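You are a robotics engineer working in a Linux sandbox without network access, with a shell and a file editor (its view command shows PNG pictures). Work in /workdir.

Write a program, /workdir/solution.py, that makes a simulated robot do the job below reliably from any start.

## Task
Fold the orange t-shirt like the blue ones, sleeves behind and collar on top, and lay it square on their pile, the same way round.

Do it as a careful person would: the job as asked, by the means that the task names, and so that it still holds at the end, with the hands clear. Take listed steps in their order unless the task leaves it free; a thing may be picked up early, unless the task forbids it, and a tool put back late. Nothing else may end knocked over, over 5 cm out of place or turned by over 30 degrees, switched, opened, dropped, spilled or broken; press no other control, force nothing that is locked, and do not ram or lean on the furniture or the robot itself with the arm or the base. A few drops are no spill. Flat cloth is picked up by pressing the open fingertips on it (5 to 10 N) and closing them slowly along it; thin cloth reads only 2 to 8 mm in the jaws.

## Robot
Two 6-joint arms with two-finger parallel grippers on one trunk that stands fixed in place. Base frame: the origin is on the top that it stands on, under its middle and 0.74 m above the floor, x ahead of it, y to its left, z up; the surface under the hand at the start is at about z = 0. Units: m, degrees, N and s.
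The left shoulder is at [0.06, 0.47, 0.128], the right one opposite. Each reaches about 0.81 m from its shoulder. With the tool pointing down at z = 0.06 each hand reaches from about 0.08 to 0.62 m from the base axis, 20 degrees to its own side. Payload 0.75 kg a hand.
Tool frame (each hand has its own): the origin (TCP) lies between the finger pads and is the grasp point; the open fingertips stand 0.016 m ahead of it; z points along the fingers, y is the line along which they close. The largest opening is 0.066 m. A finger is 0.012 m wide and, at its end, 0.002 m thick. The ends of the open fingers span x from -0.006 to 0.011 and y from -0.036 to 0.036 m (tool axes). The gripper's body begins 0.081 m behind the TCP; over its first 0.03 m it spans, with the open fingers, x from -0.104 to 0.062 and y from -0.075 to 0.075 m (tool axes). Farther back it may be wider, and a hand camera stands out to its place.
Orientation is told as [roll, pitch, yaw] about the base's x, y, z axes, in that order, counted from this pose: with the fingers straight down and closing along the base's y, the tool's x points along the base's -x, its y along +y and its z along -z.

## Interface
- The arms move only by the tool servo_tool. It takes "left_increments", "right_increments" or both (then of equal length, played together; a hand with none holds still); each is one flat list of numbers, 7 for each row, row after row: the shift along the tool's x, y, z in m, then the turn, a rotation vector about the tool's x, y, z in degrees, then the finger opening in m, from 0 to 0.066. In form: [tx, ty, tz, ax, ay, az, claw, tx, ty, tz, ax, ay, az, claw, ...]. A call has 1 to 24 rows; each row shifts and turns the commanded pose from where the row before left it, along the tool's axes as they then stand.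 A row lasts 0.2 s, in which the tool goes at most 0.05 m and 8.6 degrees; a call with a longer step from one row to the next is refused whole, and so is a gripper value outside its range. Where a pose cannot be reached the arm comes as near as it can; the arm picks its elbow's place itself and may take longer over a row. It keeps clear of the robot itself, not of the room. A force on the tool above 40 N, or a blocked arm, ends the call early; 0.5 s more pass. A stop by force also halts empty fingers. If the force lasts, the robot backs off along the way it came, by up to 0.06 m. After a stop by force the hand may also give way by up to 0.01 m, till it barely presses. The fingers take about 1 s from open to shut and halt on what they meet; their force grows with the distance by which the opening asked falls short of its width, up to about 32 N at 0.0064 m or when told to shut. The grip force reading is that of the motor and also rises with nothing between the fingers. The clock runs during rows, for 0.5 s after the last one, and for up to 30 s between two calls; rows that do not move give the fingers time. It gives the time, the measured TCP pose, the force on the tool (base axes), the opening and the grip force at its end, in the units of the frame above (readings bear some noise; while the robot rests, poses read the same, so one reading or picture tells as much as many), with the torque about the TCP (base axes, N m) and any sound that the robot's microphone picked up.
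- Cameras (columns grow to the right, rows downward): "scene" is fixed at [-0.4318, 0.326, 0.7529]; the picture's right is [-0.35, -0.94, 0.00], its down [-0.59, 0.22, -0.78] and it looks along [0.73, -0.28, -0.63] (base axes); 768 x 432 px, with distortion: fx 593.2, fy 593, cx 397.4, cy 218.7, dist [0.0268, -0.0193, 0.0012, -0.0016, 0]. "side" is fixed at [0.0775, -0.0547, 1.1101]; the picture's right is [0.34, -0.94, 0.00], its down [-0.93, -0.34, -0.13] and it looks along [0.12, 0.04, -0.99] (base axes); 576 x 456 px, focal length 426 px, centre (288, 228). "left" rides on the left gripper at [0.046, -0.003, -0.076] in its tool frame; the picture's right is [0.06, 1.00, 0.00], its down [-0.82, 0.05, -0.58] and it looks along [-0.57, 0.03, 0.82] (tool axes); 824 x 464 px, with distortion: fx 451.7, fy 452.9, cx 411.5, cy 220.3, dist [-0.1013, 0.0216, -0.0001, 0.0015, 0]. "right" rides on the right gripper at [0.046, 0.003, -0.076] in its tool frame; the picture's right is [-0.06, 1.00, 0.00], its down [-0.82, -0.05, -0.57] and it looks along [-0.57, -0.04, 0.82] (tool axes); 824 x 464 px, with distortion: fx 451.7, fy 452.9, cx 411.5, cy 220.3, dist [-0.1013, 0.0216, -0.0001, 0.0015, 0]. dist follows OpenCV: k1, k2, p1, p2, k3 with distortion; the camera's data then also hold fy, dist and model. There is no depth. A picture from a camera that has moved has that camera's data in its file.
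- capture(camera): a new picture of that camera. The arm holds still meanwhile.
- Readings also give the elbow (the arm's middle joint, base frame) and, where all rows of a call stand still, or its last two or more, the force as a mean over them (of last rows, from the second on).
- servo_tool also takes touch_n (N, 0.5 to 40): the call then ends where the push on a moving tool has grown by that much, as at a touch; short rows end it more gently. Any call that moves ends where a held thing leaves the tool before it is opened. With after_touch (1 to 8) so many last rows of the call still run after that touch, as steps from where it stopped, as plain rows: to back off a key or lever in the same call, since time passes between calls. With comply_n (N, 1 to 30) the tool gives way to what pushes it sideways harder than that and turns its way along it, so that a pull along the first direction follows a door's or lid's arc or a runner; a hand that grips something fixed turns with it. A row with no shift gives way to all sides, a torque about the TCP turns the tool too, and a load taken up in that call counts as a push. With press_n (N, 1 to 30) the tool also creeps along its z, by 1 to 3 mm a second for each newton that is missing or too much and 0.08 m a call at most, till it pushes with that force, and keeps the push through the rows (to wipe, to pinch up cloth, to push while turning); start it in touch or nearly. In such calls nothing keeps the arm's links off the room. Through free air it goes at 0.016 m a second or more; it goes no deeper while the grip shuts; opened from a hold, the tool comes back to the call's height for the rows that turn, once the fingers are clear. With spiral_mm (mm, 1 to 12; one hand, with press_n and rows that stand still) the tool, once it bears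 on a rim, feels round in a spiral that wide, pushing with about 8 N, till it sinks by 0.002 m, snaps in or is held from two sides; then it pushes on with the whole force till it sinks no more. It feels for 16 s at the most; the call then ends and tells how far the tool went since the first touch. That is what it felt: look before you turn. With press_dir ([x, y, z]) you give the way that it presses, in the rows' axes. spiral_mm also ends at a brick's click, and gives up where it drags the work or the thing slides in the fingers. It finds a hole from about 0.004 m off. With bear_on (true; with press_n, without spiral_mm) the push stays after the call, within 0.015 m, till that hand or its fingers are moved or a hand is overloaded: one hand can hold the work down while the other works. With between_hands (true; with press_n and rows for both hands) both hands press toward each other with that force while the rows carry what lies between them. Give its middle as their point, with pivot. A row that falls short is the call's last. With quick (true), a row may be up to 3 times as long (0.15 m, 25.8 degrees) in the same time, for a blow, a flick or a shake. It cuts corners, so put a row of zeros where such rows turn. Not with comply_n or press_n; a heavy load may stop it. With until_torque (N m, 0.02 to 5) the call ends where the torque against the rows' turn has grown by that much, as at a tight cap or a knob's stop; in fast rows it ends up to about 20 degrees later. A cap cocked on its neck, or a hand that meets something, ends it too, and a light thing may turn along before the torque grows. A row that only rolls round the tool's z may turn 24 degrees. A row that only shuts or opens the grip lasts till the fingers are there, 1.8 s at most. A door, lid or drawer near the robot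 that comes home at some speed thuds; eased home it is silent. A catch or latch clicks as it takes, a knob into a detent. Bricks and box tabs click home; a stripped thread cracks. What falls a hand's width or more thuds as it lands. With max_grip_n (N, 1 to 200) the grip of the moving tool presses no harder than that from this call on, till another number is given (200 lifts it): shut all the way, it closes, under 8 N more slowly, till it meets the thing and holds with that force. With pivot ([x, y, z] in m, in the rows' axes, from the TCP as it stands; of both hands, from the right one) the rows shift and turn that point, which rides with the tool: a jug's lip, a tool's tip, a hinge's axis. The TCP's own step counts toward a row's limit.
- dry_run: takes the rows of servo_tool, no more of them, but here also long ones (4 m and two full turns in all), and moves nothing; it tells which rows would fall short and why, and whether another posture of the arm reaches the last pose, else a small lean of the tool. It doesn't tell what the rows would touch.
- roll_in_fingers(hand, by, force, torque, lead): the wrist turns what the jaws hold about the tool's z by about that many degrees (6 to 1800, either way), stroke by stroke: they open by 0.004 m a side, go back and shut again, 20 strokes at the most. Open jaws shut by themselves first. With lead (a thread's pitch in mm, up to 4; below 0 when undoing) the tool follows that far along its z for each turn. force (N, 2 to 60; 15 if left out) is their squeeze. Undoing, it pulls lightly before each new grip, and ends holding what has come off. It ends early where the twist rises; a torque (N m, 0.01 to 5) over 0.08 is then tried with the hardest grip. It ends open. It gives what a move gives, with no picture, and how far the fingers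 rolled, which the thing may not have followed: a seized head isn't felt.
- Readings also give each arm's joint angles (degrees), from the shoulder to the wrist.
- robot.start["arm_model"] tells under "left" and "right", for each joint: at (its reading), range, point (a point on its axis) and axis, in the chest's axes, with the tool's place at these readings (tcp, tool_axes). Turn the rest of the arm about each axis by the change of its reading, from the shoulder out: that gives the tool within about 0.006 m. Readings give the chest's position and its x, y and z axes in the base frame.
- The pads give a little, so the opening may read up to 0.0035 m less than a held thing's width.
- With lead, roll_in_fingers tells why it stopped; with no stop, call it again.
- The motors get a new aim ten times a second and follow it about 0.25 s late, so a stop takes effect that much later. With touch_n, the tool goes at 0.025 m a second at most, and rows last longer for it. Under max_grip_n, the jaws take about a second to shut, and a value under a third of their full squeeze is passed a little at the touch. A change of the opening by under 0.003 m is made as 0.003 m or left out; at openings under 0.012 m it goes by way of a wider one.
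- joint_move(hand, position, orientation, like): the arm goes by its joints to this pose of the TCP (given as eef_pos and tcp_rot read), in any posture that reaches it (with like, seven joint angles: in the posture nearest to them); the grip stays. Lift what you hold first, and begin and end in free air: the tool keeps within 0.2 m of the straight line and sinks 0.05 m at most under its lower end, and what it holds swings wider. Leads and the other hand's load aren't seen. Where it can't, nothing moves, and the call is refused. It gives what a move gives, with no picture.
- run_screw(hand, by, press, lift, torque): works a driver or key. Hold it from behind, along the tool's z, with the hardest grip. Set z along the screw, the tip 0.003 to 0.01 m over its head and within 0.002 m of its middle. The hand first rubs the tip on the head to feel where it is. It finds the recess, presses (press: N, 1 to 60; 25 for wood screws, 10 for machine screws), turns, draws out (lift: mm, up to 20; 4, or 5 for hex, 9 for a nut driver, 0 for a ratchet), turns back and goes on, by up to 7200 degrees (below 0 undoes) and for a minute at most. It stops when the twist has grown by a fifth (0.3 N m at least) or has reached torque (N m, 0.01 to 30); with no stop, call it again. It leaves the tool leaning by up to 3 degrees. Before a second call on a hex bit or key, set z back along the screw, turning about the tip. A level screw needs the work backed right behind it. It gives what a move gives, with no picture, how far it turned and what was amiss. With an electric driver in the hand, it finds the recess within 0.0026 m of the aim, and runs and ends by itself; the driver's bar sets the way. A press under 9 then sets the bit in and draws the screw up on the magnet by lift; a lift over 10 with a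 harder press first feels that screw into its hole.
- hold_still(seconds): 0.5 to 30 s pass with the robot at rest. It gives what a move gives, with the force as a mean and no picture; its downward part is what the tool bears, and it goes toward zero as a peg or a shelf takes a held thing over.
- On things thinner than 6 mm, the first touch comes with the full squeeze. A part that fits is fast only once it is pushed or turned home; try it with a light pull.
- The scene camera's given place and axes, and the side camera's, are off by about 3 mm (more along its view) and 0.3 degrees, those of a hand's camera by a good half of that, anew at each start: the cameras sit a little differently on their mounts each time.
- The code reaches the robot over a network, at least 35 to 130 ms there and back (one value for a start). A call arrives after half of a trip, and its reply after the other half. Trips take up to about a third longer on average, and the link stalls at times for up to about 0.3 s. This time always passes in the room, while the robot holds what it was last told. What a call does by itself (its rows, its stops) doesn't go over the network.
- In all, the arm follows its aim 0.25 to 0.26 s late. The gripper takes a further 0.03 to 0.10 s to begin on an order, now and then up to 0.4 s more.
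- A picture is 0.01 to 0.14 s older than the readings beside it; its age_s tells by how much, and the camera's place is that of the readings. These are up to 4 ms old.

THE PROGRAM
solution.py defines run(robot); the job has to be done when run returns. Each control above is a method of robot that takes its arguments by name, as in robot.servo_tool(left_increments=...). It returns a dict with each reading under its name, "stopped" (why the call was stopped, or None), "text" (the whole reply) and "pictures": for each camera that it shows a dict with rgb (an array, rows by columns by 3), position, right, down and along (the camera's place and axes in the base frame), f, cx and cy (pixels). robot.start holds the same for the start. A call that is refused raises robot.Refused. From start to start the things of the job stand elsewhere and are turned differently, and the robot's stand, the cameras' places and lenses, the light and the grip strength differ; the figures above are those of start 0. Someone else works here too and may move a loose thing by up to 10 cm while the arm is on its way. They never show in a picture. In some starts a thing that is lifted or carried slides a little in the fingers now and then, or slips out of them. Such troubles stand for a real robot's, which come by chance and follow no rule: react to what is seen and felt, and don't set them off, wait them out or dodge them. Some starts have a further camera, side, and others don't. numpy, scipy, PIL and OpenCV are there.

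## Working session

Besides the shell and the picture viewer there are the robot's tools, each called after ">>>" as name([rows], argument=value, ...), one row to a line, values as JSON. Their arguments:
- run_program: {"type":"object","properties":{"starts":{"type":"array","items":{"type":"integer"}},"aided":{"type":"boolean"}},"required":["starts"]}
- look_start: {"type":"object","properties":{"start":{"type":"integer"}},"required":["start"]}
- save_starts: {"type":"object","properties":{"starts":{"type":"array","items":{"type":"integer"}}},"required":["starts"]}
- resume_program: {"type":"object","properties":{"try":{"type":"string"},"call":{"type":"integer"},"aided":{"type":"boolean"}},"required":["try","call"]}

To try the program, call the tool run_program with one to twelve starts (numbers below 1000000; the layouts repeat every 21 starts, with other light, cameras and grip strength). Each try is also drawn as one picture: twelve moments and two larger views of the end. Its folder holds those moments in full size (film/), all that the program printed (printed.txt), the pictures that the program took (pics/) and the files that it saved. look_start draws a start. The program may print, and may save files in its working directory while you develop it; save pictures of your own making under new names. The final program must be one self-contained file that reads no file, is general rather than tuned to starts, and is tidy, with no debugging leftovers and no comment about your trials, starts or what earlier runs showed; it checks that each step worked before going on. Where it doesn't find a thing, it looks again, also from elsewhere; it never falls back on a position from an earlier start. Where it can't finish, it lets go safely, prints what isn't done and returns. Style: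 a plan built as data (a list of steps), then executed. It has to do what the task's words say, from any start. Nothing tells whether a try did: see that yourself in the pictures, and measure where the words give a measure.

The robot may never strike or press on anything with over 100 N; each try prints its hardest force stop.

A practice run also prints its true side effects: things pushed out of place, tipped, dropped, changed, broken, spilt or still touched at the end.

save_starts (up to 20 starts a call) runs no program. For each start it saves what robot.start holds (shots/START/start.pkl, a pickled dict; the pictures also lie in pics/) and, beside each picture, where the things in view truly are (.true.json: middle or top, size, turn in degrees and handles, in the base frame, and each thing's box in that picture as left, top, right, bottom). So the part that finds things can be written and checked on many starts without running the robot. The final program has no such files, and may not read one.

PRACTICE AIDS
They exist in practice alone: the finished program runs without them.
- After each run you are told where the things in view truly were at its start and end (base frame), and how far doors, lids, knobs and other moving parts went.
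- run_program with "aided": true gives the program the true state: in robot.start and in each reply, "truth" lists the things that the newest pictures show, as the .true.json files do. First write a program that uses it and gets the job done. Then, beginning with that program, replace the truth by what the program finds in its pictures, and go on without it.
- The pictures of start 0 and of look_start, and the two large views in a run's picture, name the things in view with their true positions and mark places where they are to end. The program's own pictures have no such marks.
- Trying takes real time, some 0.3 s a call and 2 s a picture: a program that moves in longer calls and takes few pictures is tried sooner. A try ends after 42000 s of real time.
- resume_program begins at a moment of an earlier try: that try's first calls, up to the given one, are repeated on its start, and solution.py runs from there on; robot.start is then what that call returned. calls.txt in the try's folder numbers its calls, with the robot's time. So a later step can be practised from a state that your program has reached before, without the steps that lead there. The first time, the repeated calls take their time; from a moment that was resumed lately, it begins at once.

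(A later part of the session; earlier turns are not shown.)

```bash
cd /workdir && wc -l src/*.py && cat src/a_head.py && ls dev runs | head -150
```

```text
  147 src/a_head.py
  236 src/b_see.py
  386 src/c_arms.py
  468 src/d_job.py
 1237 total
"""Fold the orange t-shirt and lay it on the pile of blue ones.

The heap is drawn out long and opened by its ends until the neck shows.  The
shirt is then spread face up by its shoulders, hung over its middle line and laid
down with the hem behind, and at last laid on the pile in a sideways zigzag that
turns both sleeves under.  A look from above comes before every step, and the
step is chosen by what it shows.

Units are metres and degrees; places on the table are complex numbers x + iy.
"""
from collections import namedtuple

import cv2
import numpy as np
from scipy import ndimage
from scipy.optimize import minimize
from scipy.spatial.distance import cdist
from scipy.spatial.transform import Rotation

HANDS = ("left", "right")
TRUNK = 0j
SHOULDER = {"left": 0.06 + 0.47j, "right": 0.06 - 0.47j}
SHOULDER_Z, UPPER_ARM, FOREARM, WRIST_TO_TIP = 0.128, 0.306, 0.3, 0.216
TCP_TO_TIP = np.array([0.0025, 0.0, 0.016])
CAMERA_TO_TIP = np.array([-0.0435, 0.0, 0.092])
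CAMERA_DOWN = np.array([36, -11, 160])    # the tilt, lean and spin at which a hand's camera looks down
TOOL_DOWN = Rotation.from_euler("y", 180, degrees=True)
WIDE_OPEN, FOUR_LAYERS, EMPTY = 0.066, 0.0037, 0.0009    # finger openings
SAG = 0.02          # how far a hand sinks for each metre that it reaches out
SPIN_LIMIT = 160
FAR_LIMIT = 0.57    # the hands' bodies stay short of this x
CLEAR_OF_TRUNK = 0.21    # the x at which both hands pass the trunk
WORK_MIDDLE = 0.31 + 0.15j

# The shirt, as lengths towards the collar + i * lengths to the left of the neck's middle.
HALF_WIDTH = 0.147
PRINT = -0.145 + 0.005j
NECK = np.array([-0.032 - 0.098j, -0.052j, -0.010 - 0.028j, -0.013, -0.010 + 0.028j,
                 0.052j, -0.032 + 0.098j])
SLEEVE = np.array([-0.010 + 0.028j, 0.052j, -0.05 + 0.135j, -0.125 + 0.228j, -0.2 + 0.165j])
HEM = np.array([0.1 + 0.149j, 0.149j, -0.149j, 0.1 - 0.149j])    # from the hem's middle
SHOULDER_PINCH = -0.068 + 0.128j
COLLAR_RUN, SHOULDER_RUN = 0.088, 0.15    # along the outline, to beside the collar and to the shoulder's end

# A folded shirt, from its middle.
PILE_LENGTH, PILE_WIDTH, PILE_TOP = 0.229, 0.189, 0.042
PILE_SIDE = np.array([0.102, 0.105 + 0.028j, 0.1145 + 0.052j, 0.092 + 0.0945j,
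                      -0.108 + 0.0945j, -0.1145 + 0.088j])
PILE_OUTLINE = np.r_[PILE_SIDE, PILE_SIDE[::-1].conj(), PILE_SIDE[0]]
PACKAGE_TOP = PILE_TOP + 0.012    # where the outline of the orange shirt lies when it is on the pile
PRINT_AREA = 0.0041


class Trouble(Exception):
    """A step did not go as it should."""


class OutOfReach(Trouble):
    """A step cannot be begun as the shirt lies; nothing has moved."""


# ---------------------------------------------------------------- plane geometry

def heading(degrees):
    return np.exp(1j * np.radians(degrees))


def angle(direction):
    return np.angle(direction, deg=True)


def unit(direction):
    return direction / (abs(direction) + 1e-12)


def wrap(degrees):
    return (degrees + 180) % 360 - 180


def raised(places, z):
    """Places on the table as points at the height z."""
    places = np.asarray(places)
    return np.stack([places.real, places.imag, np.broadcast_to(z, places.shape)], -1)


def below(points):
    points = np.asarray(points)
    return points[..., 0] + 1j * points[..., 1]


def spaced(line, step):
    """Points at even steps along a polyline."""
    run = np.r_[0, np.cumsum(abs(np.diff(line)))]
    return np.interp(np.arange(0, run[-1], step), run, line)


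class Frame(namedtuple("Frame", "origin axis")):
    """A shirt's own coordinates: towards the collar + i * to the left."""

    def __call__(self, own):
        return self.origin + self.axis * own

    def own(self, places):
        return (places - self.origin) / self.axis


def span(own, along=None, across=None):
    """Least and greatest coordinate of the points on a line across or along the shirt."""
    if across is None:
        line = own.imag[abs(own.real - along) < 0.003]
    else:
        line = own.real[abs(own.imag - across) < 0.003]
    return np.array([line.min(), line.max()]) if len(line) else np.zeros(2)


# ---------------------------------------------------------------- places and ways of the fold

HANG_PLACE = {"left": 0.16 + 0.31j, "right": 0.2 + 0.14j}
TRAIL_END = 0.5 - 0.06j
PILE_SEARCH = (0.2 - 0.2j, 0.35 - 0.3j, 0.35 - 0.05j)
SURVEY_HEIGHTS = (0.46, 0.27)
FOLD_PLACE = Frame(0.228 + 0.088j, heading(45))    # the crease of the halved shirt
HALF_LINE = 0.072    # from the print's middle down to the crease
FOLD_LINE = 0.105    # from the shirt's middle line out to where it is hung for the side folds

# The hands' way over the pile: towards the collar, the left and the right hand to the left of the
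# pile's middle, height over the pile, the left and the right hand's roll, and the right hand's rise.
SHORT_DRAG = np.array([[0.015, 0.095, 0.09, 0.315, 0, 0, 0],
                       [0.008, 0.035, 0.035, 0.277, 0, 0, 0],
                       [0, -0.03, -0.03, 0.256, 0, 0, 0],
                       [-0.005, -0.03, -0.085, 0.212, 0, 0, 0],
                       [-0.005, -0.03, -0.108, 0.138, 0, 0, 0.013],
                       [-0.005, -0.03, -0.083, 0.113, 0, 0, 0.017],
                       [-0.003, 0, -0.02, 0.09, -15, 0, 0.017],
                       [0, 0.045, 0.042, 0.05, -35, -5, 0.008],
                       [0.005, 0.075, 0.083, 0.022, -45, -10, 0]])
LONG_DRAG = np.array([[0.015, 0.1, 0.085, 0.315, 0, 0, 0],
                      [0.01, 0.04, 0.04, 0.277, 0, 0, 0],
                      [0.005, -0.035, -0.035, 0.255, 0, 0, 0],
                      [0.005, -0.097, -0.11, 0.2, 0, 0, 0],
                      [0.005, -0.1, -0.145, 0.15, 0, 0, 0],
                      [0.005, -0.082, -0.105, 0.15, 0, 0, 0],
                      [0.005, -0.026, -0.035, 0.13, 0, 0, 0],
                      [0.006, 0.045, 0.047, 0.07, -35, -5, 0],
                      [0.007, 0.073, 0.082, 0.022, -45, -10, 0]])


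dev:
build.py
e10.py
e11.py
e14.py
e15.py
e16.py
e18.py
e20.py
e22.py
e23.py
e24.py
e29.py
e30.py
e31.py
e32.py
e33.py
e8.py
e9.py
ed.py
fake.py
fake2.py
fake3.py
film.py
hang.py
lib0.py
lib1.py
lib2.py
lib3.py
lib4.py
lib5.py
lib6.py
log.txt
logwrap.py
looks.py
lv.py
mont.py
noside.py
pack.py
piles.py
pk.py
rs.py
sheet.py
short.py
sleeves.pkl
story.py
story2.py
strip.py
sum.sh
t1.py
t10.py
t11.py
t12.py
t13.py
t14.py
t15.py
t16.py
t17.py
t18.py
t19.py
t2.py
t20.py
t21.py
t22.py
t23.py
t24.py
t25.py
t26.py
t27.py
t28.py
t29.py
t3.py
t4.py
t5.py
t6.py
t7.py
t8.py
t9.py
tail.py
util.py
vb.py
vv.py
zb.py
zc.py
zh.py
zhang.py
zlog.py
zoom.py
zp.py
zq.py
zr.py
zs.sh
zt.py
zv.py

runs:
003_start0
004_start0
004_start5
004_start9
005_start0
005_start11
005_start12
005_start13
005_start14
005_start15
005_start16
005_start18
005_start19
005_start2
005_start4
005_start8
007_start0
007_start1
007_start10
007_start12
007_start15
007_start17
007_start2
007_start5
007_start6
007_start7
007_start8
007_start9
008_start0
009_start0
010_start7
011_start7
012_start7
013_start7
014_start7
015_start7
016_start7
017_start7
018_start7
019_start7
020_start7
021_start7
022_start7
023_start7
024_start7
025_start7
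026_start7
027_start7
028_start7
029_start7
030_start7
031_start7
032_start7
033_start7
```

```bash
cd /workdir && cat src/c_arms.py
```

```text
# ---------------------------------------------------------------- arm geometry
# A pose is the fingertips' x, y and z; the hand's outward tilt, lean and spin, counted
# from straight down in the plane of its arm; and the opening.

def pose_at(place, z, tilt=0, spin=0, opening=0):
    return np.array([place.real, place.imag, z, tilt, 0, spin, opening], float)


def shifted(pose, by):
    return pose + np.r_[by, 0, 0, 0, 0]


def opened(pose, opening):
    return np.r_[pose[:6], opening]


def turning(axis, degrees):
    return Rotation.from_rotvec(np.asarray(degrees)[..., None] * axis, degrees=True)


def upright(yaw, pitch=0):
    """Tool axes with level fingertips, pitched so that the fingers point towards the yaw."""
    return turning([0, 0, 1], yaw) * turning([0, -1, 0], pitch) * TOOL_DOWN


def bearing(hand, points):
    return angle(below(points) - SHOULDER[hand])


def tool_axes(hand, poses):
    own = Rotation.from_euler("YXZ", poses[..., 3:6] * [-1, 1, 1], degrees=True)
    return turning([0, 0, 1], bearing(hand, poses)) * own * TOOL_DOWN


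def posed(hand, tips, axes, opening=0):
    own = turning([0, 0, 1], -bearing(hand, tips)) * axes * TOOL_DOWN
    angles = own.as_euler("YXZ", degrees=True) * [-1, 1, 1]
    return np.concatenate([tips, angles, np.full_like(tips[..., :1], opening)], -1)


def sag(hand, points):
    return SAG * abs(below(points) - SHOULDER[hand])[..., None] * [0, 0, 1]


def motor_aim(hand, poses):
    """The TCP's place and axes that bring the fingertips to these poses."""
    axes = tool_axes(hand, poses)
    return poses[..., :3] - axes.apply(TCP_TO_TIP) + sag(hand, poses), axes


def strain(hand, poses):
    """How far the wrist is from the shoulder, and how far it is bent."""
    tilt, lean = np.radians(poses[..., 3]), np.radians(poses[..., 4])
    out = abs(below(poses) - SHOULDER[hand]) - WRIST_TO_TIP * np.sin(tilt) * np.cos(lean)
    out = np.hypot(out, WRIST_TO_TIP * np.sin(lean))
    up = (poses[..., :3] + sag(hand, poses))[..., 2] - SHOULDER_Z + WRIST_TO_TIP * np.cos(tilt) * np.cos(lean)
    distance = np.hypot(out, up)
    cosine = (FOREARM ** 2 + distance ** 2 - UPPER_ARM ** 2) / (2 * FOREARM * distance)
    return distance, 90 + np.degrees(np.arctan2(up, out) - np.arccos(cosine.clip(-1, 1)) - tilt)


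def in_reach(hand, poses):
    """The poses, tilted outward as far as the arm needs and drawn in where it is too short."""
    more = np.arange(0, 125, 0.5)
    options = poses[:, None] + more[:, None] * [0, 0, 0, 1, 0, 0, 0]
    distance, bend = strain(hand, options)
    excess = np.maximum(500 * (distance - 0.59), bend - 120).clip(0)
    best = np.arange(len(poses)), np.argmin(excess + 1e-5 * more, 1)
    poses = options[best]
    poses[:, :3] -= raised(heading(bearing(hand, poses)) * (distance[best] - 0.598).clip(0), 0)
    return poses


def hull(hand, pose, fingers=True):
    """Points on the outside of a gripper."""
    slices = [(-0.097, -0.106, 0.06, 0.06), (-0.13, -0.106, 0.07, 0.06), (-0.21, -0.045, 0.045, 0.045)]
    if fingers:
        half = pose[6] / 2 + 0.004
        slices += [(0, -0.009, 0.009, half), (-0.025, -0.01, 0.01, half + 0.008), (-0.05, -0.015, 0.015, half + 0.018)]
    points = [(x, y, z) for z, back, front, side in slices
              for x in np.linspace(back, front, 5) for y in (-side, 0, side)]
    return pose[:3] + tool_axes(hand, pose).apply(points)


# A pinch: the ridge is the way that the pinched fold runs; with a pitch, the fingers lean towards it.
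# The fold should be `thickness` thick, and the hand must be able to spin on by `spin` afterwards.
Grip = namedtuple("Grip", "place ridge opening pitch thickness spin z", defaults=(0.036, None, EMPTY, 0, 0))


def grip_poses(hand, grip, pile):
    """The poses in which a hand can make a pinch, best first."""
    turn, pitch = (a.ravel() for a in np.meshgrid(np.arange(-180, 180, 15), np.arange(-30, 51, 6)))
    if grip.pitch is None:
        cost = (wrap(2 * turn) / 60) ** 2 + (pitch / 20) ** 2
    else:
        cost = (turn / 10) ** 2 + (pitch / 10) ** 2
        pitch = pitch + grip.pitch
    tips = np.tile(raised(grip.place, grip.z), (len(turn), 1))
    poses = posed(hand, tips, upright(angle(grip.ridge) + turn, pitch), grip.opening)
    distance, bend = strain(hand, poses + [0, 0, 0.025, 0, 0, 0, 0])
    cost += (np.maximum(abs(poses[:, 5]), abs(poses[:, 5] + grip.spin)) / 135) ** 6 + (poses[:, 5] / 200) ** 2
    fit = (distance < 0.589) & (bend < 118) & (abs(poses[:, 5]) < SPIN_LIMIT) & (pitch > -36) & (pitch < 52)
    for pose in poses[fit][np.argsort(cost[fit])]:
        points = hull(hand, pose)
        own = pile.own(below(points[points[:, 2] < PILE_TOP + 0.005]))
        on_pile = (abs(own.real) < PILE_LENGTH / 2 + 0.004) & (abs(own.imag) < PILE_WIDTH / 2 + 0.004)
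        if points[:, 0].max() < FAR_LIMIT and not on_pile.any():
            yield pose


PARK = {"left": pose_at(0.253 + 0.623j, 0.285, 20, 0, WIDE_OPEN),
        "right": pose_at(0.273 - 0.552j, 0.285, 20, 0, WIDE_OPEN)}


# ---------------------------------------------------------------- moving

class Arms:
    """The two arms: where they were sent, and what they last reported."""

    def __init__(self, robot):
        self.robot, self.reading = robot, robot.start
        self.sent, self.astray = {}, set()
        self.take_stock(HANDS)

    def measured(self, hand):
        axes = Rotation.from_euler("xyz", self.reading[f"{hand}_tcp_rot"], degrees=True) * TOOL_DOWN
        tip = self.reading[f"{hand}_eef_pos"] + axes.apply(TCP_TO_TIP)
        return posed(hand, tip, axes, min(self.reading[f"{hand}_opening"], WIDE_OPEN))

    def take_stock(self, hands):
        """After a stop the arms go on from where they are."""
        for hand in hands:
            pose = self.measured(hand)
            self.sent[hand] = opened(shifted(pose, -sag(hand, pose)), self.sent.get(hand, pose)[6])
            self.astray.add(hand)

    def holds(self, hand):
        return self.sent[hand][6] == 0 and self.reading[f"{hand}_opening"] > EMPTY

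    def is_parked(self, hand):
        return np.allclose(self.sent[hand], PARK[hand], atol=1e-3)

    def picture(self, camera):
        return Picture(self.robot.capture(camera=camera)["pictures"][camera])

    def track(self, ways, step, turn):
        """Poses for the hands together through their waypoints, at most a step and a turn apart."""
        count = max(len(way) for way in ways.values())
        at = np.linspace(0, count, max(120, 12 * count) + 1)
        dense, effort = {}, np.full(len(at) - 1, 1e-6)
        for hand, way in ways.items():
            corners = np.array([self.sent[hand], *way])
            poses = np.stack([np.interp(at, range(len(corners)), part) for part in corners.T], 1)
            poses[1:] = in_reach(hand, poses[1:])
            axes = tool_axes(hand, poses)
            effort = np.max([effort, np.linalg.norm(np.diff(poses[:, :3], axis=0), axis=1) / step,
                             np.degrees((axes[:-1].inv() * axes[1:]).magnitude()) / turn], 0)
            dense[hand] = poses
        effort = np.r_[0, np.cumsum(effort)]
        shares = np.ones(int(np.ceil(effort[-1])))
        if len(shares) > 2:
            shares = np.r_[0.5, shares[1:], 0.5]
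        at = effort[-1] * np.cumsum(shares) / shares.sum()
        return {hand: np.stack([np.interp(at, effort, part) for part in poses.T], 1)
                for hand, poses in dense.items()}

    def rows(self, tracks, longest):
        """The tracks as servo rows, split where a row would be too long."""
        steps = {}
        for hand, poses in tracks.items():
            places, axes = motor_aim(hand, np.array([self.sent[hand], *poses]))
            back = axes[:-1].inv()
            steps[hand] = np.c_[back.apply(np.diff(places, axis=0)), (back * axes[1:]).as_rotvec(degrees=True),
                                np.array(poses)[:, 6].clip(0, WIDE_OPEN)]
        sizes = [np.linalg.norm(step[:, i:i + 3], axis=1) / limit
                 for step in steps.values() for i, limit in ((0, 0.0499), (3, 8.59))]
        parts = np.ceil(np.max(sizes, 0) / longest).clip(1).astype(int)
        return {f"{hand}_increments": np.array([
            np.r_[turning(row[3:6], -k / n).apply(row[:3] / n), row[3:6] / n, row[6]]
            for row, n in zip(step, parts) for k in range(n)]) for hand, step in steps.items()}

    def play(self, tracks, quick=False):
        rows = self.rows(tracks, 3 if quick else 1)
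        self.sent.update({hand: poses[-1] for hand, poses in tracks.items()})
        fell_short = False
        for first in range(0, len(next(iter(rows.values()))), 24):
            call = {name: part[first:first + 24].ravel().tolist() for name, part in rows.items()}
            self.reading = self.robot.servo_tool(**call, quick=quick)
            if self.reading["stopped"]:
                self.take_stock(tracks)
                raise Trouble(self.reading["stopped"])
            fell_short |= "out of reach" in self.reading["text"]
        if fell_short:
            self.astray.update(tracks)
            if any(np.linalg.norm((self.measured(hand) - self.sent[hand])[:3]) > 0.03 for hand in tracks):
                self.take_stock(tracks)
                raise Trouble("a place was out of reach")

    def move(self, ways, step=0.046, rest=0, quick=False):
        tracks = self.track(ways, 0.09, 18) if quick else self.track(ways, step, 8.2)
        self.play({hand: [*poses] + [poses[-1]] * rest for hand, poses in tracks.items()}, quick)

    def nudge(self, shifts):
        self.play({hand: [shifted(self.sent[hand], by)] for hand, by in shifts.items()})

    def set_fingers(self, hands, opening):
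        self.play({hand: [opened(self.sent[hand], opening)] for hand in hands})

    def can_move(self, ways):
        rows = self.rows(self.track(ways, 0.08, 20), 10)
        call = {name: part[:24].ravel().tolist() for name, part in rows.items()}
        return "every row is in reach" in self.robot.dry_run(**call)["text"]

    def park(self, hands=HANDS):
        """Take empty hands out of the way and out of the cameras' view."""
        ways = {}
        for hand in hands:
            if not self.is_parked(hand):
                ways[hand] = [shifted((self.sent[hand] + PARK[hand]) / 2, [0.02, 0, 0.03]), PARK[hand]]
        if ways:
            self.move(ways, quick=True)
        for hand in sorted(self.astray & set(hands)):
            place, axes = motor_aim(hand, PARK[hand])
            self.reading = self.robot.joint_move(
                hand=hand, position=place.tolist(), like=[0, 0, 0, 90, 0, 90, 0],
                orientation=(axes * TOOL_DOWN).as_euler("xyz", degrees=True).tolist())
            if self.reading["stopped"]:
                self.take_stock([hand])
                raise Trouble(self.reading["stopped"])
            self.astray.remove(hand)

    def view(self, place, height=0.52):
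        """A picture from above a place, by the camera of the nearer hand."""
        hand, other = sorted(HANDS, key=lambda hand: abs(place - SHOULDER[hand]))
        out = place - SHOULDER[hand]
        reach = np.clip(abs(out), 0.3, 0.45)
        tilt = np.degrees(np.arctan2(abs(out) - reach, height))
        pose = np.r_[raised(SHOULDER[hand] + reach * unit(out), height), CAMERA_DOWN + [tilt, 0, 0], WIDE_OPEN]
        self.park([other])
        self.move({hand: [shifted(pose, tool_axes(hand, pose).apply(CAMERA_TO_TIP))]}, rest=2, quick=True)
        return self.picture(hand)

    def approach(self, grips, pile):
        """Ways to just above the pinches that keep clear of the robot and of each other, or None."""
        ways, taken = {}, np.array([[9.0, 9, 9]])
        for hand, grip in grips.items():
            refused = []
            for pose in grip_poses(hand, grip, pile):
                points = hull(hand, pose)
                crowded = grip.pitch is None and cdist(points, taken).min() < 0.03
                if crowded or any(abs(pose - other).max() < 20 for other in refused):
                    continue
                ways[hand] = [shifted(pose, [0, 0, z]) for z in (0.13, 0.03, 0)]
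                if self.can_move(ways):
                    taken = points
                    break
                refused.append(ways.pop(hand)[-1])
                if len(refused) > 7:
                    break
            if hand not in ways:
                return None
        return ways

    def pinch(self, shirt, choices, pile):
        """Pinch the cloth in the first of the chosen ways that the arms can take, and lift it a little."""
        for grips in choices:
            ways = self.approach(grips, pile)
            if ways:
                break
        else:
            raise OutOfReach("the place to pinch is out of reach")
        self.move({hand: way[:1] for hand, way in ways.items()}, quick=True)
        self.move({hand: way[1:2] for hand, way in ways.items()}, step=0.04, rest=1)
        self.aim(shirt, grips)
        self.gather(grips)
        self.check_hold(grips)
        return grips

    def gather(self, grips):
        """Close the fingers along the cloth and lift it; where too little comes up, once more and wider."""
        for wider in (0, 0.008):
            self.press(grips)
            if wider:
                self.play({hand: [opened(self.sent[hand], grip.opening + wider)] for hand, grip in grips.items()})
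            self.set_fingers(grips, 0)
            self.nudge({hand: [0, 0, self.measured(hand)[2] + 0.015 - self.sent[hand][2]] for hand in grips})
            grips = {hand: grip for hand, grip in grips.items() if self.reading[f"{hand}_opening"] < grip.thickness}
            if not grips:
                return

    def aim(self, shirt, grips):
        """Bring the fingertips over their places on the cloth, as the hands' own cameras see it."""
        aims = {}
        for hand, grip in grips.items():
            shift, agreement = self.picture(hand).shift_of(shirt.seen, grip.place, grip.z + 0.005)
            if agreement < 0.55:
                raise Trouble("the shirt no longer lies as it was seen")
            aims[hand] = grip.place + shift
        for _ in range(3):
            errors = {hand: aim - below(self.measured(hand)) for hand, aim in aims.items()}
            if max(map(abs, errors.values())) < 0.003:
                break
            self.nudge({hand: raised(error, -0.004) for hand, error in errors.items()})

    def press(self, grips, force=10):
        """Lower the open fingertips until they press on the cloth."""
        self.move({hand: [shifted(self.sent[hand], [0, 0, grip.z - 0.002 - self.measured(hand)[2]])]
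                   for hand, grip in grips.items()}, step=0.015)
        for _ in range(6):
            shifts = {}
            for hand in grips:
                missing = force - self.reading[f"{hand}_wrist_force"][2]
                give = abs(below(self.sent[hand]) - SHOULDER[hand]) ** 2 / 280
                if missing > 2.5:
                    shifts[hand] = [0, 0, -np.clip(missing * give + 0.001, 0.003, 0.012)]
            if not shifts:
                break
            self.nudge(shifts)

    def check_hold(self, hands):
        for hand in hands:
            if not self.holds(hand):
                raise Trouble(f"the {hand} hand holds no cloth")

    def release(self, hands, opening=0.025):
        """Open the fingers a little and draw them out of the cloth."""
        self.set_fingers(hands, opening)
        ways = {}
        for hand in hands:
            back = tool_axes(hand, self.sent[hand]).apply([0, 0, -0.04])
            ways[hand] = [shifted(self.sent[hand], back + [0, 0, 0.06])]
        self.move(ways, step=0.035)


def line_direction(line):
    """The direction of a line from the right hand to the left one; 90 when they are side by side."""
    return wrap(angle(line) - 90) + 90


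class Hold:
    """Both hands on one line of the cloth, which runs from the right hand to the left one.

    A waypoint is the line's middle, its direction and its height, and may end with how far
    the left and the right hand roll about the line and how much higher the right hand is.
    A new length is reached at the next waypoint.  The hands' bodies stay above the floor and off the wall.
    """

    def __init__(self, arms, grips, floor=0.015):
        self.arms, self.floor = arms, floor
        left, right = (arms.measured(hand) for hand in HANDS)
        self.middle, self.height, line = below(left + right) / 2, (left[2] + right[2]) / 2, below(left - right)
        self.direction, self.length = line_direction(line), abs(line)
        self.state = np.array([self.length, self.middle, self.direction, self.height, 0, 0, 0])
        self.axes, self.trims = {}, {hand: np.zeros(3) for hand in HANDS}
        for hand, grip in grips.items():
            closing = below(tool_axes(hand, arms.sent[hand]).apply([0, 1, 0]))
            self.axes[hand] = upright(angle(closing) - 90 - self.direction, grip.pitch or 0)

    def go(self, *waypoints, step=0.046, rest=0):
        corners = np.array([self.state] + [(self.length, *waypoint, 0, 0, 0)[:7] for waypoint in waypoints])
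        at = np.arange(1, 4 * len(waypoints) + 1) / 4
        parts = np.array([np.interp(at, range(len(corners)), part) for part in corners.T])
        middle, (length, _, direction, z, *rolls, rise) = parts[1], parts.real
        ways = {}
        for hand, side, roll in zip(HANDS, (0.5, -0.5), rolls):
            tips = raised(middle + side * length * heading(direction), z + (0.5 - side) * rise) + self.trims[hand]
            axes = turning([0, 0, 1], direction) * turning([1, 0, 0], roll) * self.axes[hand]
            poses = in_reach(hand, posed(hand, tips, axes))
            wanted, tilted = (below(tool.inv().apply(raised(heading(direction), 0)))
                              for tool in (axes, tool_axes(hand, poses)))
            spins = np.r_[self.arms.sent[hand][5], poses[:, 5] + angle(wanted / tilted)]
            poses[:, 5] = np.unwrap(spins, period=360)[1:].clip(-SPIN_LIMIT, SPIN_LIMIT)
            for pose in poses:
                body = hull(hand, pose, fingers=False)
                pose[:3] += [min(0, FAR_LIMIT - body[:, 0].max()), 0, max(0, self.floor - body[:, 2].min())]
            ways[hand] = poses
        self.state = corners[-1]
        self.middle, self.direction, self.height = waypoints[-1][:3]
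        self.arms.move(ways, step, rest)
        self.arms.check_hold(HANDS)

    def trim(self):
        """From here on, make up for how far the hands have come to rest off their places."""
        self.trims = {hand: (self.arms.sent[hand] - self.arms.measured(hand))[:3] for hand in HANDS}
```

```bash
cd /workdir && cat src/d_job.py
```

```text
# ---------------------------------------------------------------- looking

class Job:
    """What is known of the shirt and the pile, and what has been done so far."""

    def __init__(self, robot):
        self.arms = Arms(robot)
        self.cameras = [name for name in ("side", "scene") if name in robot.start["pictures"]]
        self.shirt = self.pile = self.package = None
        self.pile_in_view = None    # the pile in a hand's picture, where the side camera doesn't show it
        self.pile_from_above = False
        self.taken = []      # the steps begun since the last fresh beginning
        self.left_at = {}    # where the last finished step left what it "held", the "neck", "crease" or "package"
        self.draws = 0       # times drawn out in a row
        self.missed = []     # places where a pinch caught nothing
        self.layings = 0     # times laid on the pile
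        self.aim_off = 0     # how far off the aim on the pile has turned out to be

    def look(self):
        self.package = None
        self.arms.park()
        fixed = {name: self.arms.picture(name) for name in self.cameras}
        if "package" in self.left_at:
            self.look_at_shirt(fixed, PACKAGE_TOP)
            self.look_at_package(fixed)
        else:
            self.look_at_shirt(fixed, 0.005)
            self.look_at_pile(fixed)
        self.arms.park()

    def look_at_shirt(self, fixed, z):
        """Map the shirt from above; the hands' cameras fill in what the fixed one can't see."""
        maps = {name: picture.read(picture.orange, GRID, z) for name, picture in fixed.items()}
        seen, viewed = maps.get("side", np.zeros(CELLS)), np.zeros(CELLS, bool)
        for _ in range(5):
            known = filled(seen, maps["scene"])
            shirt = largest(known > 0.5)
            if area(shirt) < 0.008:
                shirt = abs(GRID - WORK_MIDDLE) < 0.3
            blind = GRID[largest(grown(shirt, 0.012) & unseen(seen) & ~viewed)]
            if len(blind) < 100:
                break
            place = blind[np.argmin(abs(blind - blind.mean()))]
            picture = self.arms.view(place)
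            picture.align(known, z)
            seen = filled(seen, picture.read(picture.orange, GRID, z))
            viewed |= abs(GRID - place) < 0.06
        self.shirt = Shirt(filled(seen, maps["scene"]))

    def look_at_pile(self, fixed):
        self.pile_from_above = False
        for name, picture in fixed.items():
            pile = find_pile(picture)
            if pile:
                self.pile, self.pile_from_above = pile, name == "side"
                return
        for place in PILE_SEARCH:
            self.pile = self.pile or find_pile(self.arms.view(place))
        if not self.pile:
            raise Trouble("the blue pile is not in sight")

    def look_at_package(self, fixed):
        """Compare the shirt with the pile from where the pile was measured."""
        if self.pile_from_above:
            self.package = Package(fixed["side"], self.pile)
        else:
            self.package = Package(self.arms.view(self.pile.origin, SURVEY_HEIGHTS[0]), self.pile_in_view)

    def survey_pile(self):
        """Measure the pile from two heights, which shows how far the hand's camera aims off."""
        pictures = [self.arms.view(self.pile.origin, height) for height in SURVEY_HEIGHTS]
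        self.arms.park()
        high, low = (find_pile(picture) for picture in pictures)
        if not (high and low):
            raise Trouble("the blue pile is not in sight")
        share = (SURVEY_HEIGHTS[1] - PILE_TOP) / (SURVEY_HEIGHTS[0] - SURVEY_HEIGHTS[1])
        self.pile = Frame(low.origin + share * (low.origin - high.origin), unit(low.axis + high.axis))
        self.pile_in_view = high

    def pinch(self, choices):
        return self.arms.pinch(self.shirt, choices, self.pile)


# ---------------------------------------------------------------- how the shirt lies
# Each of these gives what its step needs to know, or None where the shirt doesn't lie that way.

def uncrossed(left, right):
    return abs(line_direction(left - right) - 90) < 118


def tips(job):
    """Points of the outline, those farthest from where the shirt was last held first."""
    shirt = job.shirt
    score = abs(shirt.outline - job.left_at.get("held", shirt.places.mean()))
    for place in job.missed:
        score[abs(shirt.outline - place) < 0.04] -= 0.1
    found = []
    for _ in range(8):
        found.append(shirt.corner(score))
        score[abs(shirt.outline - found[-1]) < 0.04] = -1
    return found


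def long_ends(job):
    """The two ends of a shirt that was drawn out long enough for them to be corners."""
    low = tips(job)[0]
    held = job.shirt.corner(abs(job.shirt.outline - low))
    return [(low, held)] if job.draws and abs(held - low) > 0.45 - 0.03 * job.draws else None


def diagonals(job):
    """Each corner of an open hem with the sleeve across from it; first the pair that ends face up."""
    shirt = job.shirt
    misfit, frame = shirt.best_match(HEM)
    found = [(shirt.extreme(frame, left), shirt.extreme(frame, right)) for left, right in ((50, -135), (135, -50))]
    found = [ends for ends in found if abs(ends[0] - ends[1]) > 0.36 and uncrossed(*ends)]
    if area(shirt.white) > PRINT_AREA / 7:
        found.reverse()
    return found if found and misfit < 0.012 and not job.draws else None


def open_sides(job):
    """Shoulders whose sleeve lies open, each with the hem's corner below it."""
    shirt, found = job.shirt, []
    hem_misfit, hem = shirt.best_match(HEM)
    for mirror, order in ((np.asarray, 1), (np.conj, -1)):
        misfit, frame = shirt.best_match(mirror(SLEEVE)[::order])
        corner, shoulder = shirt.extreme(frame, angle(mirror(heading(150)))), frame(mirror(SHOULDER_PINCH))
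        is_hem = hem_misfit < 0.01 and abs(hem(HEM[1:3]) - frame(mirror(SLEEVE[3]))).min() < 0.07
        if misfit < 0.0046 and not is_hem and 0.24 < abs(corner - shoulder) < 0.42 and uncrossed(corner, shoulder):
            found.append((misfit, shirt.inside(corner), shoulder))
    return [side[1:] for side in sorted(found)] if found and "held" in job.left_at and not job.draws else None


def along_shoulder(shirt, outline, run):
    """The place to pinch a shoulder, so far along the outline from the neck's middle (left is positive)."""
    return shirt.inside(outline[round(run / OUTLINE_STEP)], 0.021)


def chest(job):
    """The outline from the neck on of a shirt that was laid flat, the neck's frame, and whether it is face up."""
    shirt = job.shirt
    outline, misfit = shirt.neck(job.left_at.get("neck", np.inf))
    left, right = (along_shoulder(shirt, outline, run) for run in (SHOULDER_RUN, -SHOULDER_RUN))
    frame = Frame(outline[0], -1j * unit(left - right))
    face_up = area(abs(shirt.white - frame(PRINT)) < 0.08) > PRINT_AREA / 7
    return (outline, frame, face_up) if misfit < (0.008 if face_up else 0.0055) else (None, None, None)


def side_to_turn(job):
    """The far side of a shirt that lies across, face down."""
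    outline, frame, face_up = chest(job)
    if outline is None or face_up:
        return None
    side = job.shirt.inside(job.shirt.extreme(frame, 150)), along_shoulder(job.shirt, outline, SHOULDER_RUN)
    return [side] if 0.24 < abs(side[0] - side[1]) < 0.42 and uncrossed(*side) else None


def shoulders(job):
    """The left and right shoulder of a shirt that lies flat, face up.

    A left sleeve that lies on the chest falls out if that shoulder is taken close to the collar.
    """
    outline, _, face_up = chest(job)
    if not face_up:
        return None
    runs = COLLAR_RUN if spread_frame(job) and not ready_to_fold(job) else SHOULDER_RUN, -SHOULDER_RUN
    both = [along_shoulder(job.shirt, outline, run) for run in runs]
    return both if abs(both[0] - both[1]) > 0.17 and uncrossed(*both) else None


def spread_frame(job):
    """The frame, at the print, of a shirt spread face up with its collar far; and its half width."""
    shirt = job.shirt
    if shirt.print is None:
        return None
    frame, stations = Frame(shirt.print, 1), np.arange(-0.22, -0.095, 0.01)
    for _ in range(3):
        own = frame.own(shirt.places)
        sides = np.array([span(own, along=along) for along in stations])
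        slope, offset = np.polyfit(stations, sides.mean(1), 1)
        frame = Frame(frame(1j * offset), frame.axis * unit(1 + 1j * slope))
    own, half_widths = frame.own(shirt.places), np.diff(sides)[:, 0] / 2
    ends = np.array([span(own, across=across) for across in (-0.06, 0.06)])
    hem = np.array([span(own, across=across)[0] for across in (-FOLD_LINE, FOLD_LINE)])
    checks = [abs(angle(frame.axis)) < 30,
              abs(half_widths - HALF_WIDTH).max() < 0.022,
              abs(frame.own(shirt.print).imag - PRINT.imag) < 0.025,
              abs(ends - [-0.26, 0.15]).max() < 0.032,
              hem.max() < -0.245]
    return (frame, np.median(half_widths)) if all(checks) else None


def ready_to_fold(job):
    """The same, if the left sleeve shows beside the body."""
    found = spread_frame(job)
    if found is None:
        return None
    own = found[0].own(job.shirt.places)
    return found if max(span(own, along=along)[1] for along in (0, 0.02, 0.04)) > HALF_WIDTH + 0.018 else None


def halved_frame(job):
    """The frame, at the crease, of a shirt with its hem folded behind; and its length."""
    shirt = job.shirt
    if shirt.print is None or "crease" not in job.left_at:
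        return None
    frame, stations = Frame(shirt.print, FOLD_PLACE.axis), np.arange(-0.09, 0.091, 0.01)
    for _ in range(3):
        own = frame.own(shirt.places)
        slope, offset = np.polyfit(stations, [span(own, across=across)[0] for across in stations], 1)
        frame = Frame(frame(offset), frame.axis * unit(1 - 1j * slope))
    own = frame.own(shirt.places)
    sides = np.median([span(own, along=along) for along in (0.02, 0.025, 0.03)], 0)
    middle = (sides.mean() - PRINT.imag) / 2
    length = np.mean([span(own, across=middle + across)[1] for across in (-0.055, 0.055)])
    checks = [abs(angle(frame.axis / FOLD_PLACE.axis)) < 25,
              abs(sides - middle - [-HALF_WIDTH, HALF_WIDTH]).max() < 0.04,
              abs(frame.own(shirt.print).real - HALF_LINE) < 0.03,
              -0.015 < length - PILE_LENGTH < 0.024]
    return (Frame(frame(1j * middle), frame.axis), length) if all(checks) else None


def package_shoulders(job):
    """The left and right shoulder of a shirt that lies face up on the pile."""
    if not job.package or job.package.offset is None:
        return None
    own = job.pile.own(job.shirt.places)
    right, left = span(own, along=0.06) + [0.026, -0.026]
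    both = [job.pile(span(own, across=across)[1] - 0.026 + 1j * across) for across in (left, right)]
    return both if 0.1 < left - right < 0.2 else None


# ---------------------------------------------------------------- the steps
# Each is given what the look found, and returns where it has left which part of the shirt.

def pair(left, right, middle, direction, opening=0.036):
    """Pinches for both hands on a line that will be carried to a middle and a direction."""
    grips = {}
    for hand, place, side in zip(HANDS, (left, right), (0.14, -0.14)):
        swing = angle((middle + side * heading(direction) - SHOULDER[hand]) / (place - SHOULDER[hand]))
        grips[hand] = Grip(place, left - right, opening, spin=direction - line_direction(left - right) - swing)
    return grips


def trail(arms, hand):
    """Hang the shirt from one hand and lay it out long."""
    over = HANG_PLACE[hand]
    arms.move({hand: [shifted(arms.sent[hand], [0, 0, 0.16]), pose_at((over + WORK_MIDDLE) / 2, 0.36, 20),
                      pose_at(over, 0.54, 40)]}, rest=1)
    arms.check_hold([hand])
    arms.move({hand: [pose_at(over + share * (TRAIL_END - over), z, 38)
                      for share, z in ((0.03, 0.48), (0.55, 0.27), (1, 0.03))]})
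    arms.release([hand], 0.035)
    return {"held": TRAIL_END}


def lay_flat(job, hold, start, end, drop, direction=90):
    """Hang the shirt, which reaches `drop` below the hands, and lay it down from start to end."""
    way = unit(end - start)
    hold.go((hold.middle, hold.direction, max(hold.height, 0.14)), (start + 0.09 * way, direction, drop + 0.05), rest=1)
    hold.go((start, direction, drop + 0.01), (end - 0.08 * way, direction, 0.085), (end, direction, 0.02))
    job.arms.release(HANDS, 0.03)
    return {"held": end}


def draw_out(job, tips):
    own = job.pile.own(job.shirt.places)
    on_pile = job.shirt.places[(abs(own.real) < 0.07) & (abs(own.imag) < 0.05)]
    if area(on_pile) > 0.004:
        place = on_pile[np.argmin(abs(on_pile - job.pile(0.05 + 0.04j)))]
        choices = [{hand: Grip(place, job.pile.axis, 0.04, z=PILE_TOP + 0.025)} for hand in reversed(HANDS)]
    else:
        choices = [{hand: Grip(job.shirt.inside(tip), job.shirt.inside(tip) - tip, 0.04)}
                   for hand in HANDS for tip in tips]
    job.taken.clear()
    job.missed.append(tips[0])
    hand, = job.pinch(choices)
    job.missed.clear()
    return trail(job.arms, hand)


def open_by_ends(job, choices):
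    start, end = 0.14 + 0.12j, 0.465 + 0.195j
    hold = Hold(job.arms, job.pinch(pair(*map(job.shirt.inside, ends), start, 105) for ends in choices))
    hold.length = 0.32
    return lay_flat(job, hold, start, end, 0.34, 105)


def lay_across(job, sides):
    """Lay the shirt with its collar to the right, where either hand reaches either shoulder.

    It is drawn towards the robot, so that the held sleeve, which may land on top, is the right one.
    """
    aside = np.clip(job.pile(PILE_OUTLINE).imag.max() + 0.06, 0, 0.04)
    start, end = 0.53 + (0.17 + aside) * 1j, 0.2 + 0.175j + aside * (0.5 + 1j)
    hold = Hold(job.arms, job.pinch(pair(*side, end, 86) for side in sides))
    hold.length = max(hold.length, 0.345)
    return {**lay_flat(job, hold, start, end, 0.35, 86), "neck": end + 0.11 - 0.225j}


def lay_lengthwise(job, hold):
    start, end = 0.115 + 0.18j, 0.485 + 0.18j
    return {**lay_flat(job, hold, start, end, 0.38), "neck": end + 0.05}


def spread(job, shoulders):
    grips = pair(*shoulders, WORK_MIDDLE, 90)
    hold = Hold(job.arms, job.pinch([grips, dict(reversed(grips.items()))]))
    hold.length = np.clip(0.26, hold.length + 0.02, hold.length + 0.04)
    return lay_lengthwise(job, hold)


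def take_back(job, shoulders):
    """Lift a poorly laid shirt off the pile, so that it falls open, and learn from how far off it lay."""
    grips = {hand: Grip(place, (shoulders[0] - shoulders[1]) * side, 0.032, 30, z=PILE_TOP + 0.015)
             for hand, place, side in zip(HANDS, shoulders, (-1, 1))}
    hold = Hold(job.arms, job.pinch([grips]))
    job.taken.clear()
    job.left_at = {}
    off = job.aim_off + 0.6 * job.package.offset
    job.aim_off = unit(off) * min(abs(off), 0.012)
    hold.length += 0.02
    hold.go((hold.middle, hold.direction, 0.14), (WORK_MIDDLE - 0.15j, 90, 0.36))
    return lay_lengthwise(job, hold)


def fold_hem_behind(job, found):
    """Hang the shirt over its middle line and lay it down with the hem half underneath."""
    frame, half_width = found
    pile = FOLD_PLACE.own(job.pile(PILE_OUTLINE))
    place = Frame(FOLD_PLACE(np.clip(pile.real.max() + 0.04, 0, 0.04)), FOLD_PLACE.axis)
    direction = angle(place.axis) + 90
    sides = frame(-HALF_LINE + (half_width - 0.018) * np.array([1j, -1j]))
    hold = Hold(job.arms, job.pinch([pair(*sides, place.origin, direction, 0.034)]))
    hold.length += 0.02
    hold.go((hold.middle, hold.direction, 0.12), (place(0.255), direction, 0.25), rest=1)
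    hold.go((place(0.25), direction, 0.208), (place(0.06), direction, 0.058, -15, -20),
            (place(0.005), direction, 0.017, -25, -40), step=0.035)
    job.arms.release(HANDS, 0.02)
    return {"crease": place.origin, "neck": place(PILE_LENGTH - 0.01)}


def lay_on_pile(job, found):
    """Hang the shirt from its left fold line and lay it on the pile so that both sides turn under."""
    frame, length = found
    if not job.pile_from_above:
        job.survey_pile()
    crease_end, collar_end = 0.02, 0.155
    hold = Hold(job.arms, job.pinch([{
        "left": Grip(frame(collar_end + 1j * FOLD_LINE), frame.axis, 0.05, -19, FOUR_LAYERS),
        "right": Grip(frame(crease_end + 1j * FOLD_LINE), frame.axis, 0.052, 27, FOUR_LAYERS)}]),
        floor=PILE_TOP + 0.02)
    hold.length += 0.018
    way = zigzag(Frame(job.pile((crease_end + collar_end - length) / 2 - job.aim_off), job.pile.axis), hold.length)
    over, direction, z = way[0][:3]
    hold.go((hold.middle - 0.06j * frame.axis, hold.direction, 0.2),
            (max(over.real, CLEAR_OF_TRUNK) + 1j * over.imag, direction, z), rest=1)
    hold.trim()
    job.left_at, job.layings = {"package": job.pile.origin}, job.layings + 1
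    hold.go(*way, step=0.025)
    job.arms.release(HANDS)
    return job.left_at


def zigzag(target, length):
    """Waypoints over the pile, with as long a drag as the left arm's reach allows."""
    def furthest(along):
        across = np.arange(-0.2, 0.1, 0.002)
        return across[np.argmax(abs(target(along + length / 2 + 1j * across) - SHOULDER["left"]) < 0.8)]

    share = np.interp(furthest(0), [LONG_DRAG[:, 1].min(), SHORT_DRAG[:, 1].min()], [1, 0])
    way = []
    for along, left, right, z, left_roll, right_roll, rise in SHORT_DRAG + share * (LONG_DRAG - SHORT_DRAG):
        left = max(left, furthest(along))
        tip = target(along + length / 2 + 1j * left)
        direction = angle(target.axis) + np.degrees(np.arcsin(min((left - right) / length, 0.55)))
        half = length / 2 * heading(direction)
        left_roll *= np.clip((0.74 - abs(tip - SHOULDER["left"])) / 0.14, 0, 1)
        right_roll += 25 * np.clip((0.145 - abs(tip - 2 * half - TRUNK)) / 0.03, 0, 1)
        way.append((tip - half, direction, PILE_TOP + z, left_roll, right_roll, rise))
    return way


# ---------------------------------------------------------------- the plan

# After each look the last step is taken whose `find` gives something and that has tries left.
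Step = namedtuple("Step", "name find act tries")
PLAN = [
    Step("draw the shirt out", tips, draw_out, 1),
    Step("open it by its ends", long_ends, open_by_ends, 2),
    Step("open it by hem and sleeve", diagonals, open_by_ends, 2),
    Step("lay it across by a shoulder", open_sides, lay_across, 2),
    Step("turn it over", side_to_turn, lay_across, 2),
    Step("spread it face up", shoulders, spread, 5),
    Step("fold the hem behind", ready_to_fold, fold_hem_behind, 3),
    Step("lay it on the pile with the sleeves behind", halved_frame, lay_on_pile, 3),
    Step("take it back off the pile", package_shoulders, take_back, 2),
]
MOST_STEPS, STEPS_TO_REDO = 40, 6


def take_next_step(job):
    for step in reversed(PLAN):
        found = step.find(job) if job.taken.count(step) < step.tries else None
        if found is None:
            continue
        print(step.name)
        job.taken.append(step)
        try:
            job.left_at = step.act(job, found)
        except OutOfReach as trouble:
            print(f"  {trouble}")
            continue
        job.draws = job.draws + 1 if step is PLAN[0] else 0
        return


def put_down(job):
    """Lay the shirt out long with a hand that still holds it up."""
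    arms = job.arms
    carrier = [hand for hand in HANDS if arms.holds(hand) and arms.sent[hand][2] > 0.06][:1]
    others = [hand for hand in HANDS if hand not in carrier and not arms.is_parked(hand)]
    if others:
        arms.release(others, 0.035)
        arms.park(others)
    if carrier:
        job.left_at = {}
        job.left_at, job.draws = trail(arms, *carrier), 1


def let_go(job):
    """Put down whatever the hands still hold, and take them clear, one by one if need be."""
    arms = job.arms
    for move in [lambda: put_down(job)] + [lambda hand=hand: arms.park([hand]) for hand in 2 * HANDS]:
        try:
            move()
        except (Trouble, arms.robot.Refused) as trouble:
            print(f"  while letting go: {trouble}")


def is_to_stay(job, steps_left):
    """Whether the shirt on the pile is neat, or so nearly that one more laying is unlikely to better it."""
    worst = max(job.package.faults.values())
    return worst <= 1 + 0.05 * (job.layings - 1) or steps_left < STEPS_TO_REDO


def faults(job):
    shares = job.package.faults if job.package else {"is not folded and on the pile": np.inf}
    return ", ".join(fault for fault, share in shares.items() if share > 1)


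def run(robot):
    job = Job(robot)
    for steps_left in range(MOST_STEPS, -1, -1):
        try:
            job.look()
            if not steps_left or job.package and is_to_stay(job, steps_left):
                break
            if job.package:
                print(f"  the shirt {faults(job)}")
            take_next_step(job)
        except (Trouble, robot.Refused) as trouble:
            print(f"  {trouble}")
            let_go(job)
    print(f"Not done: the shirt {faults(job)}." if faults(job) else "The shirt lies folded on the pile.")
```

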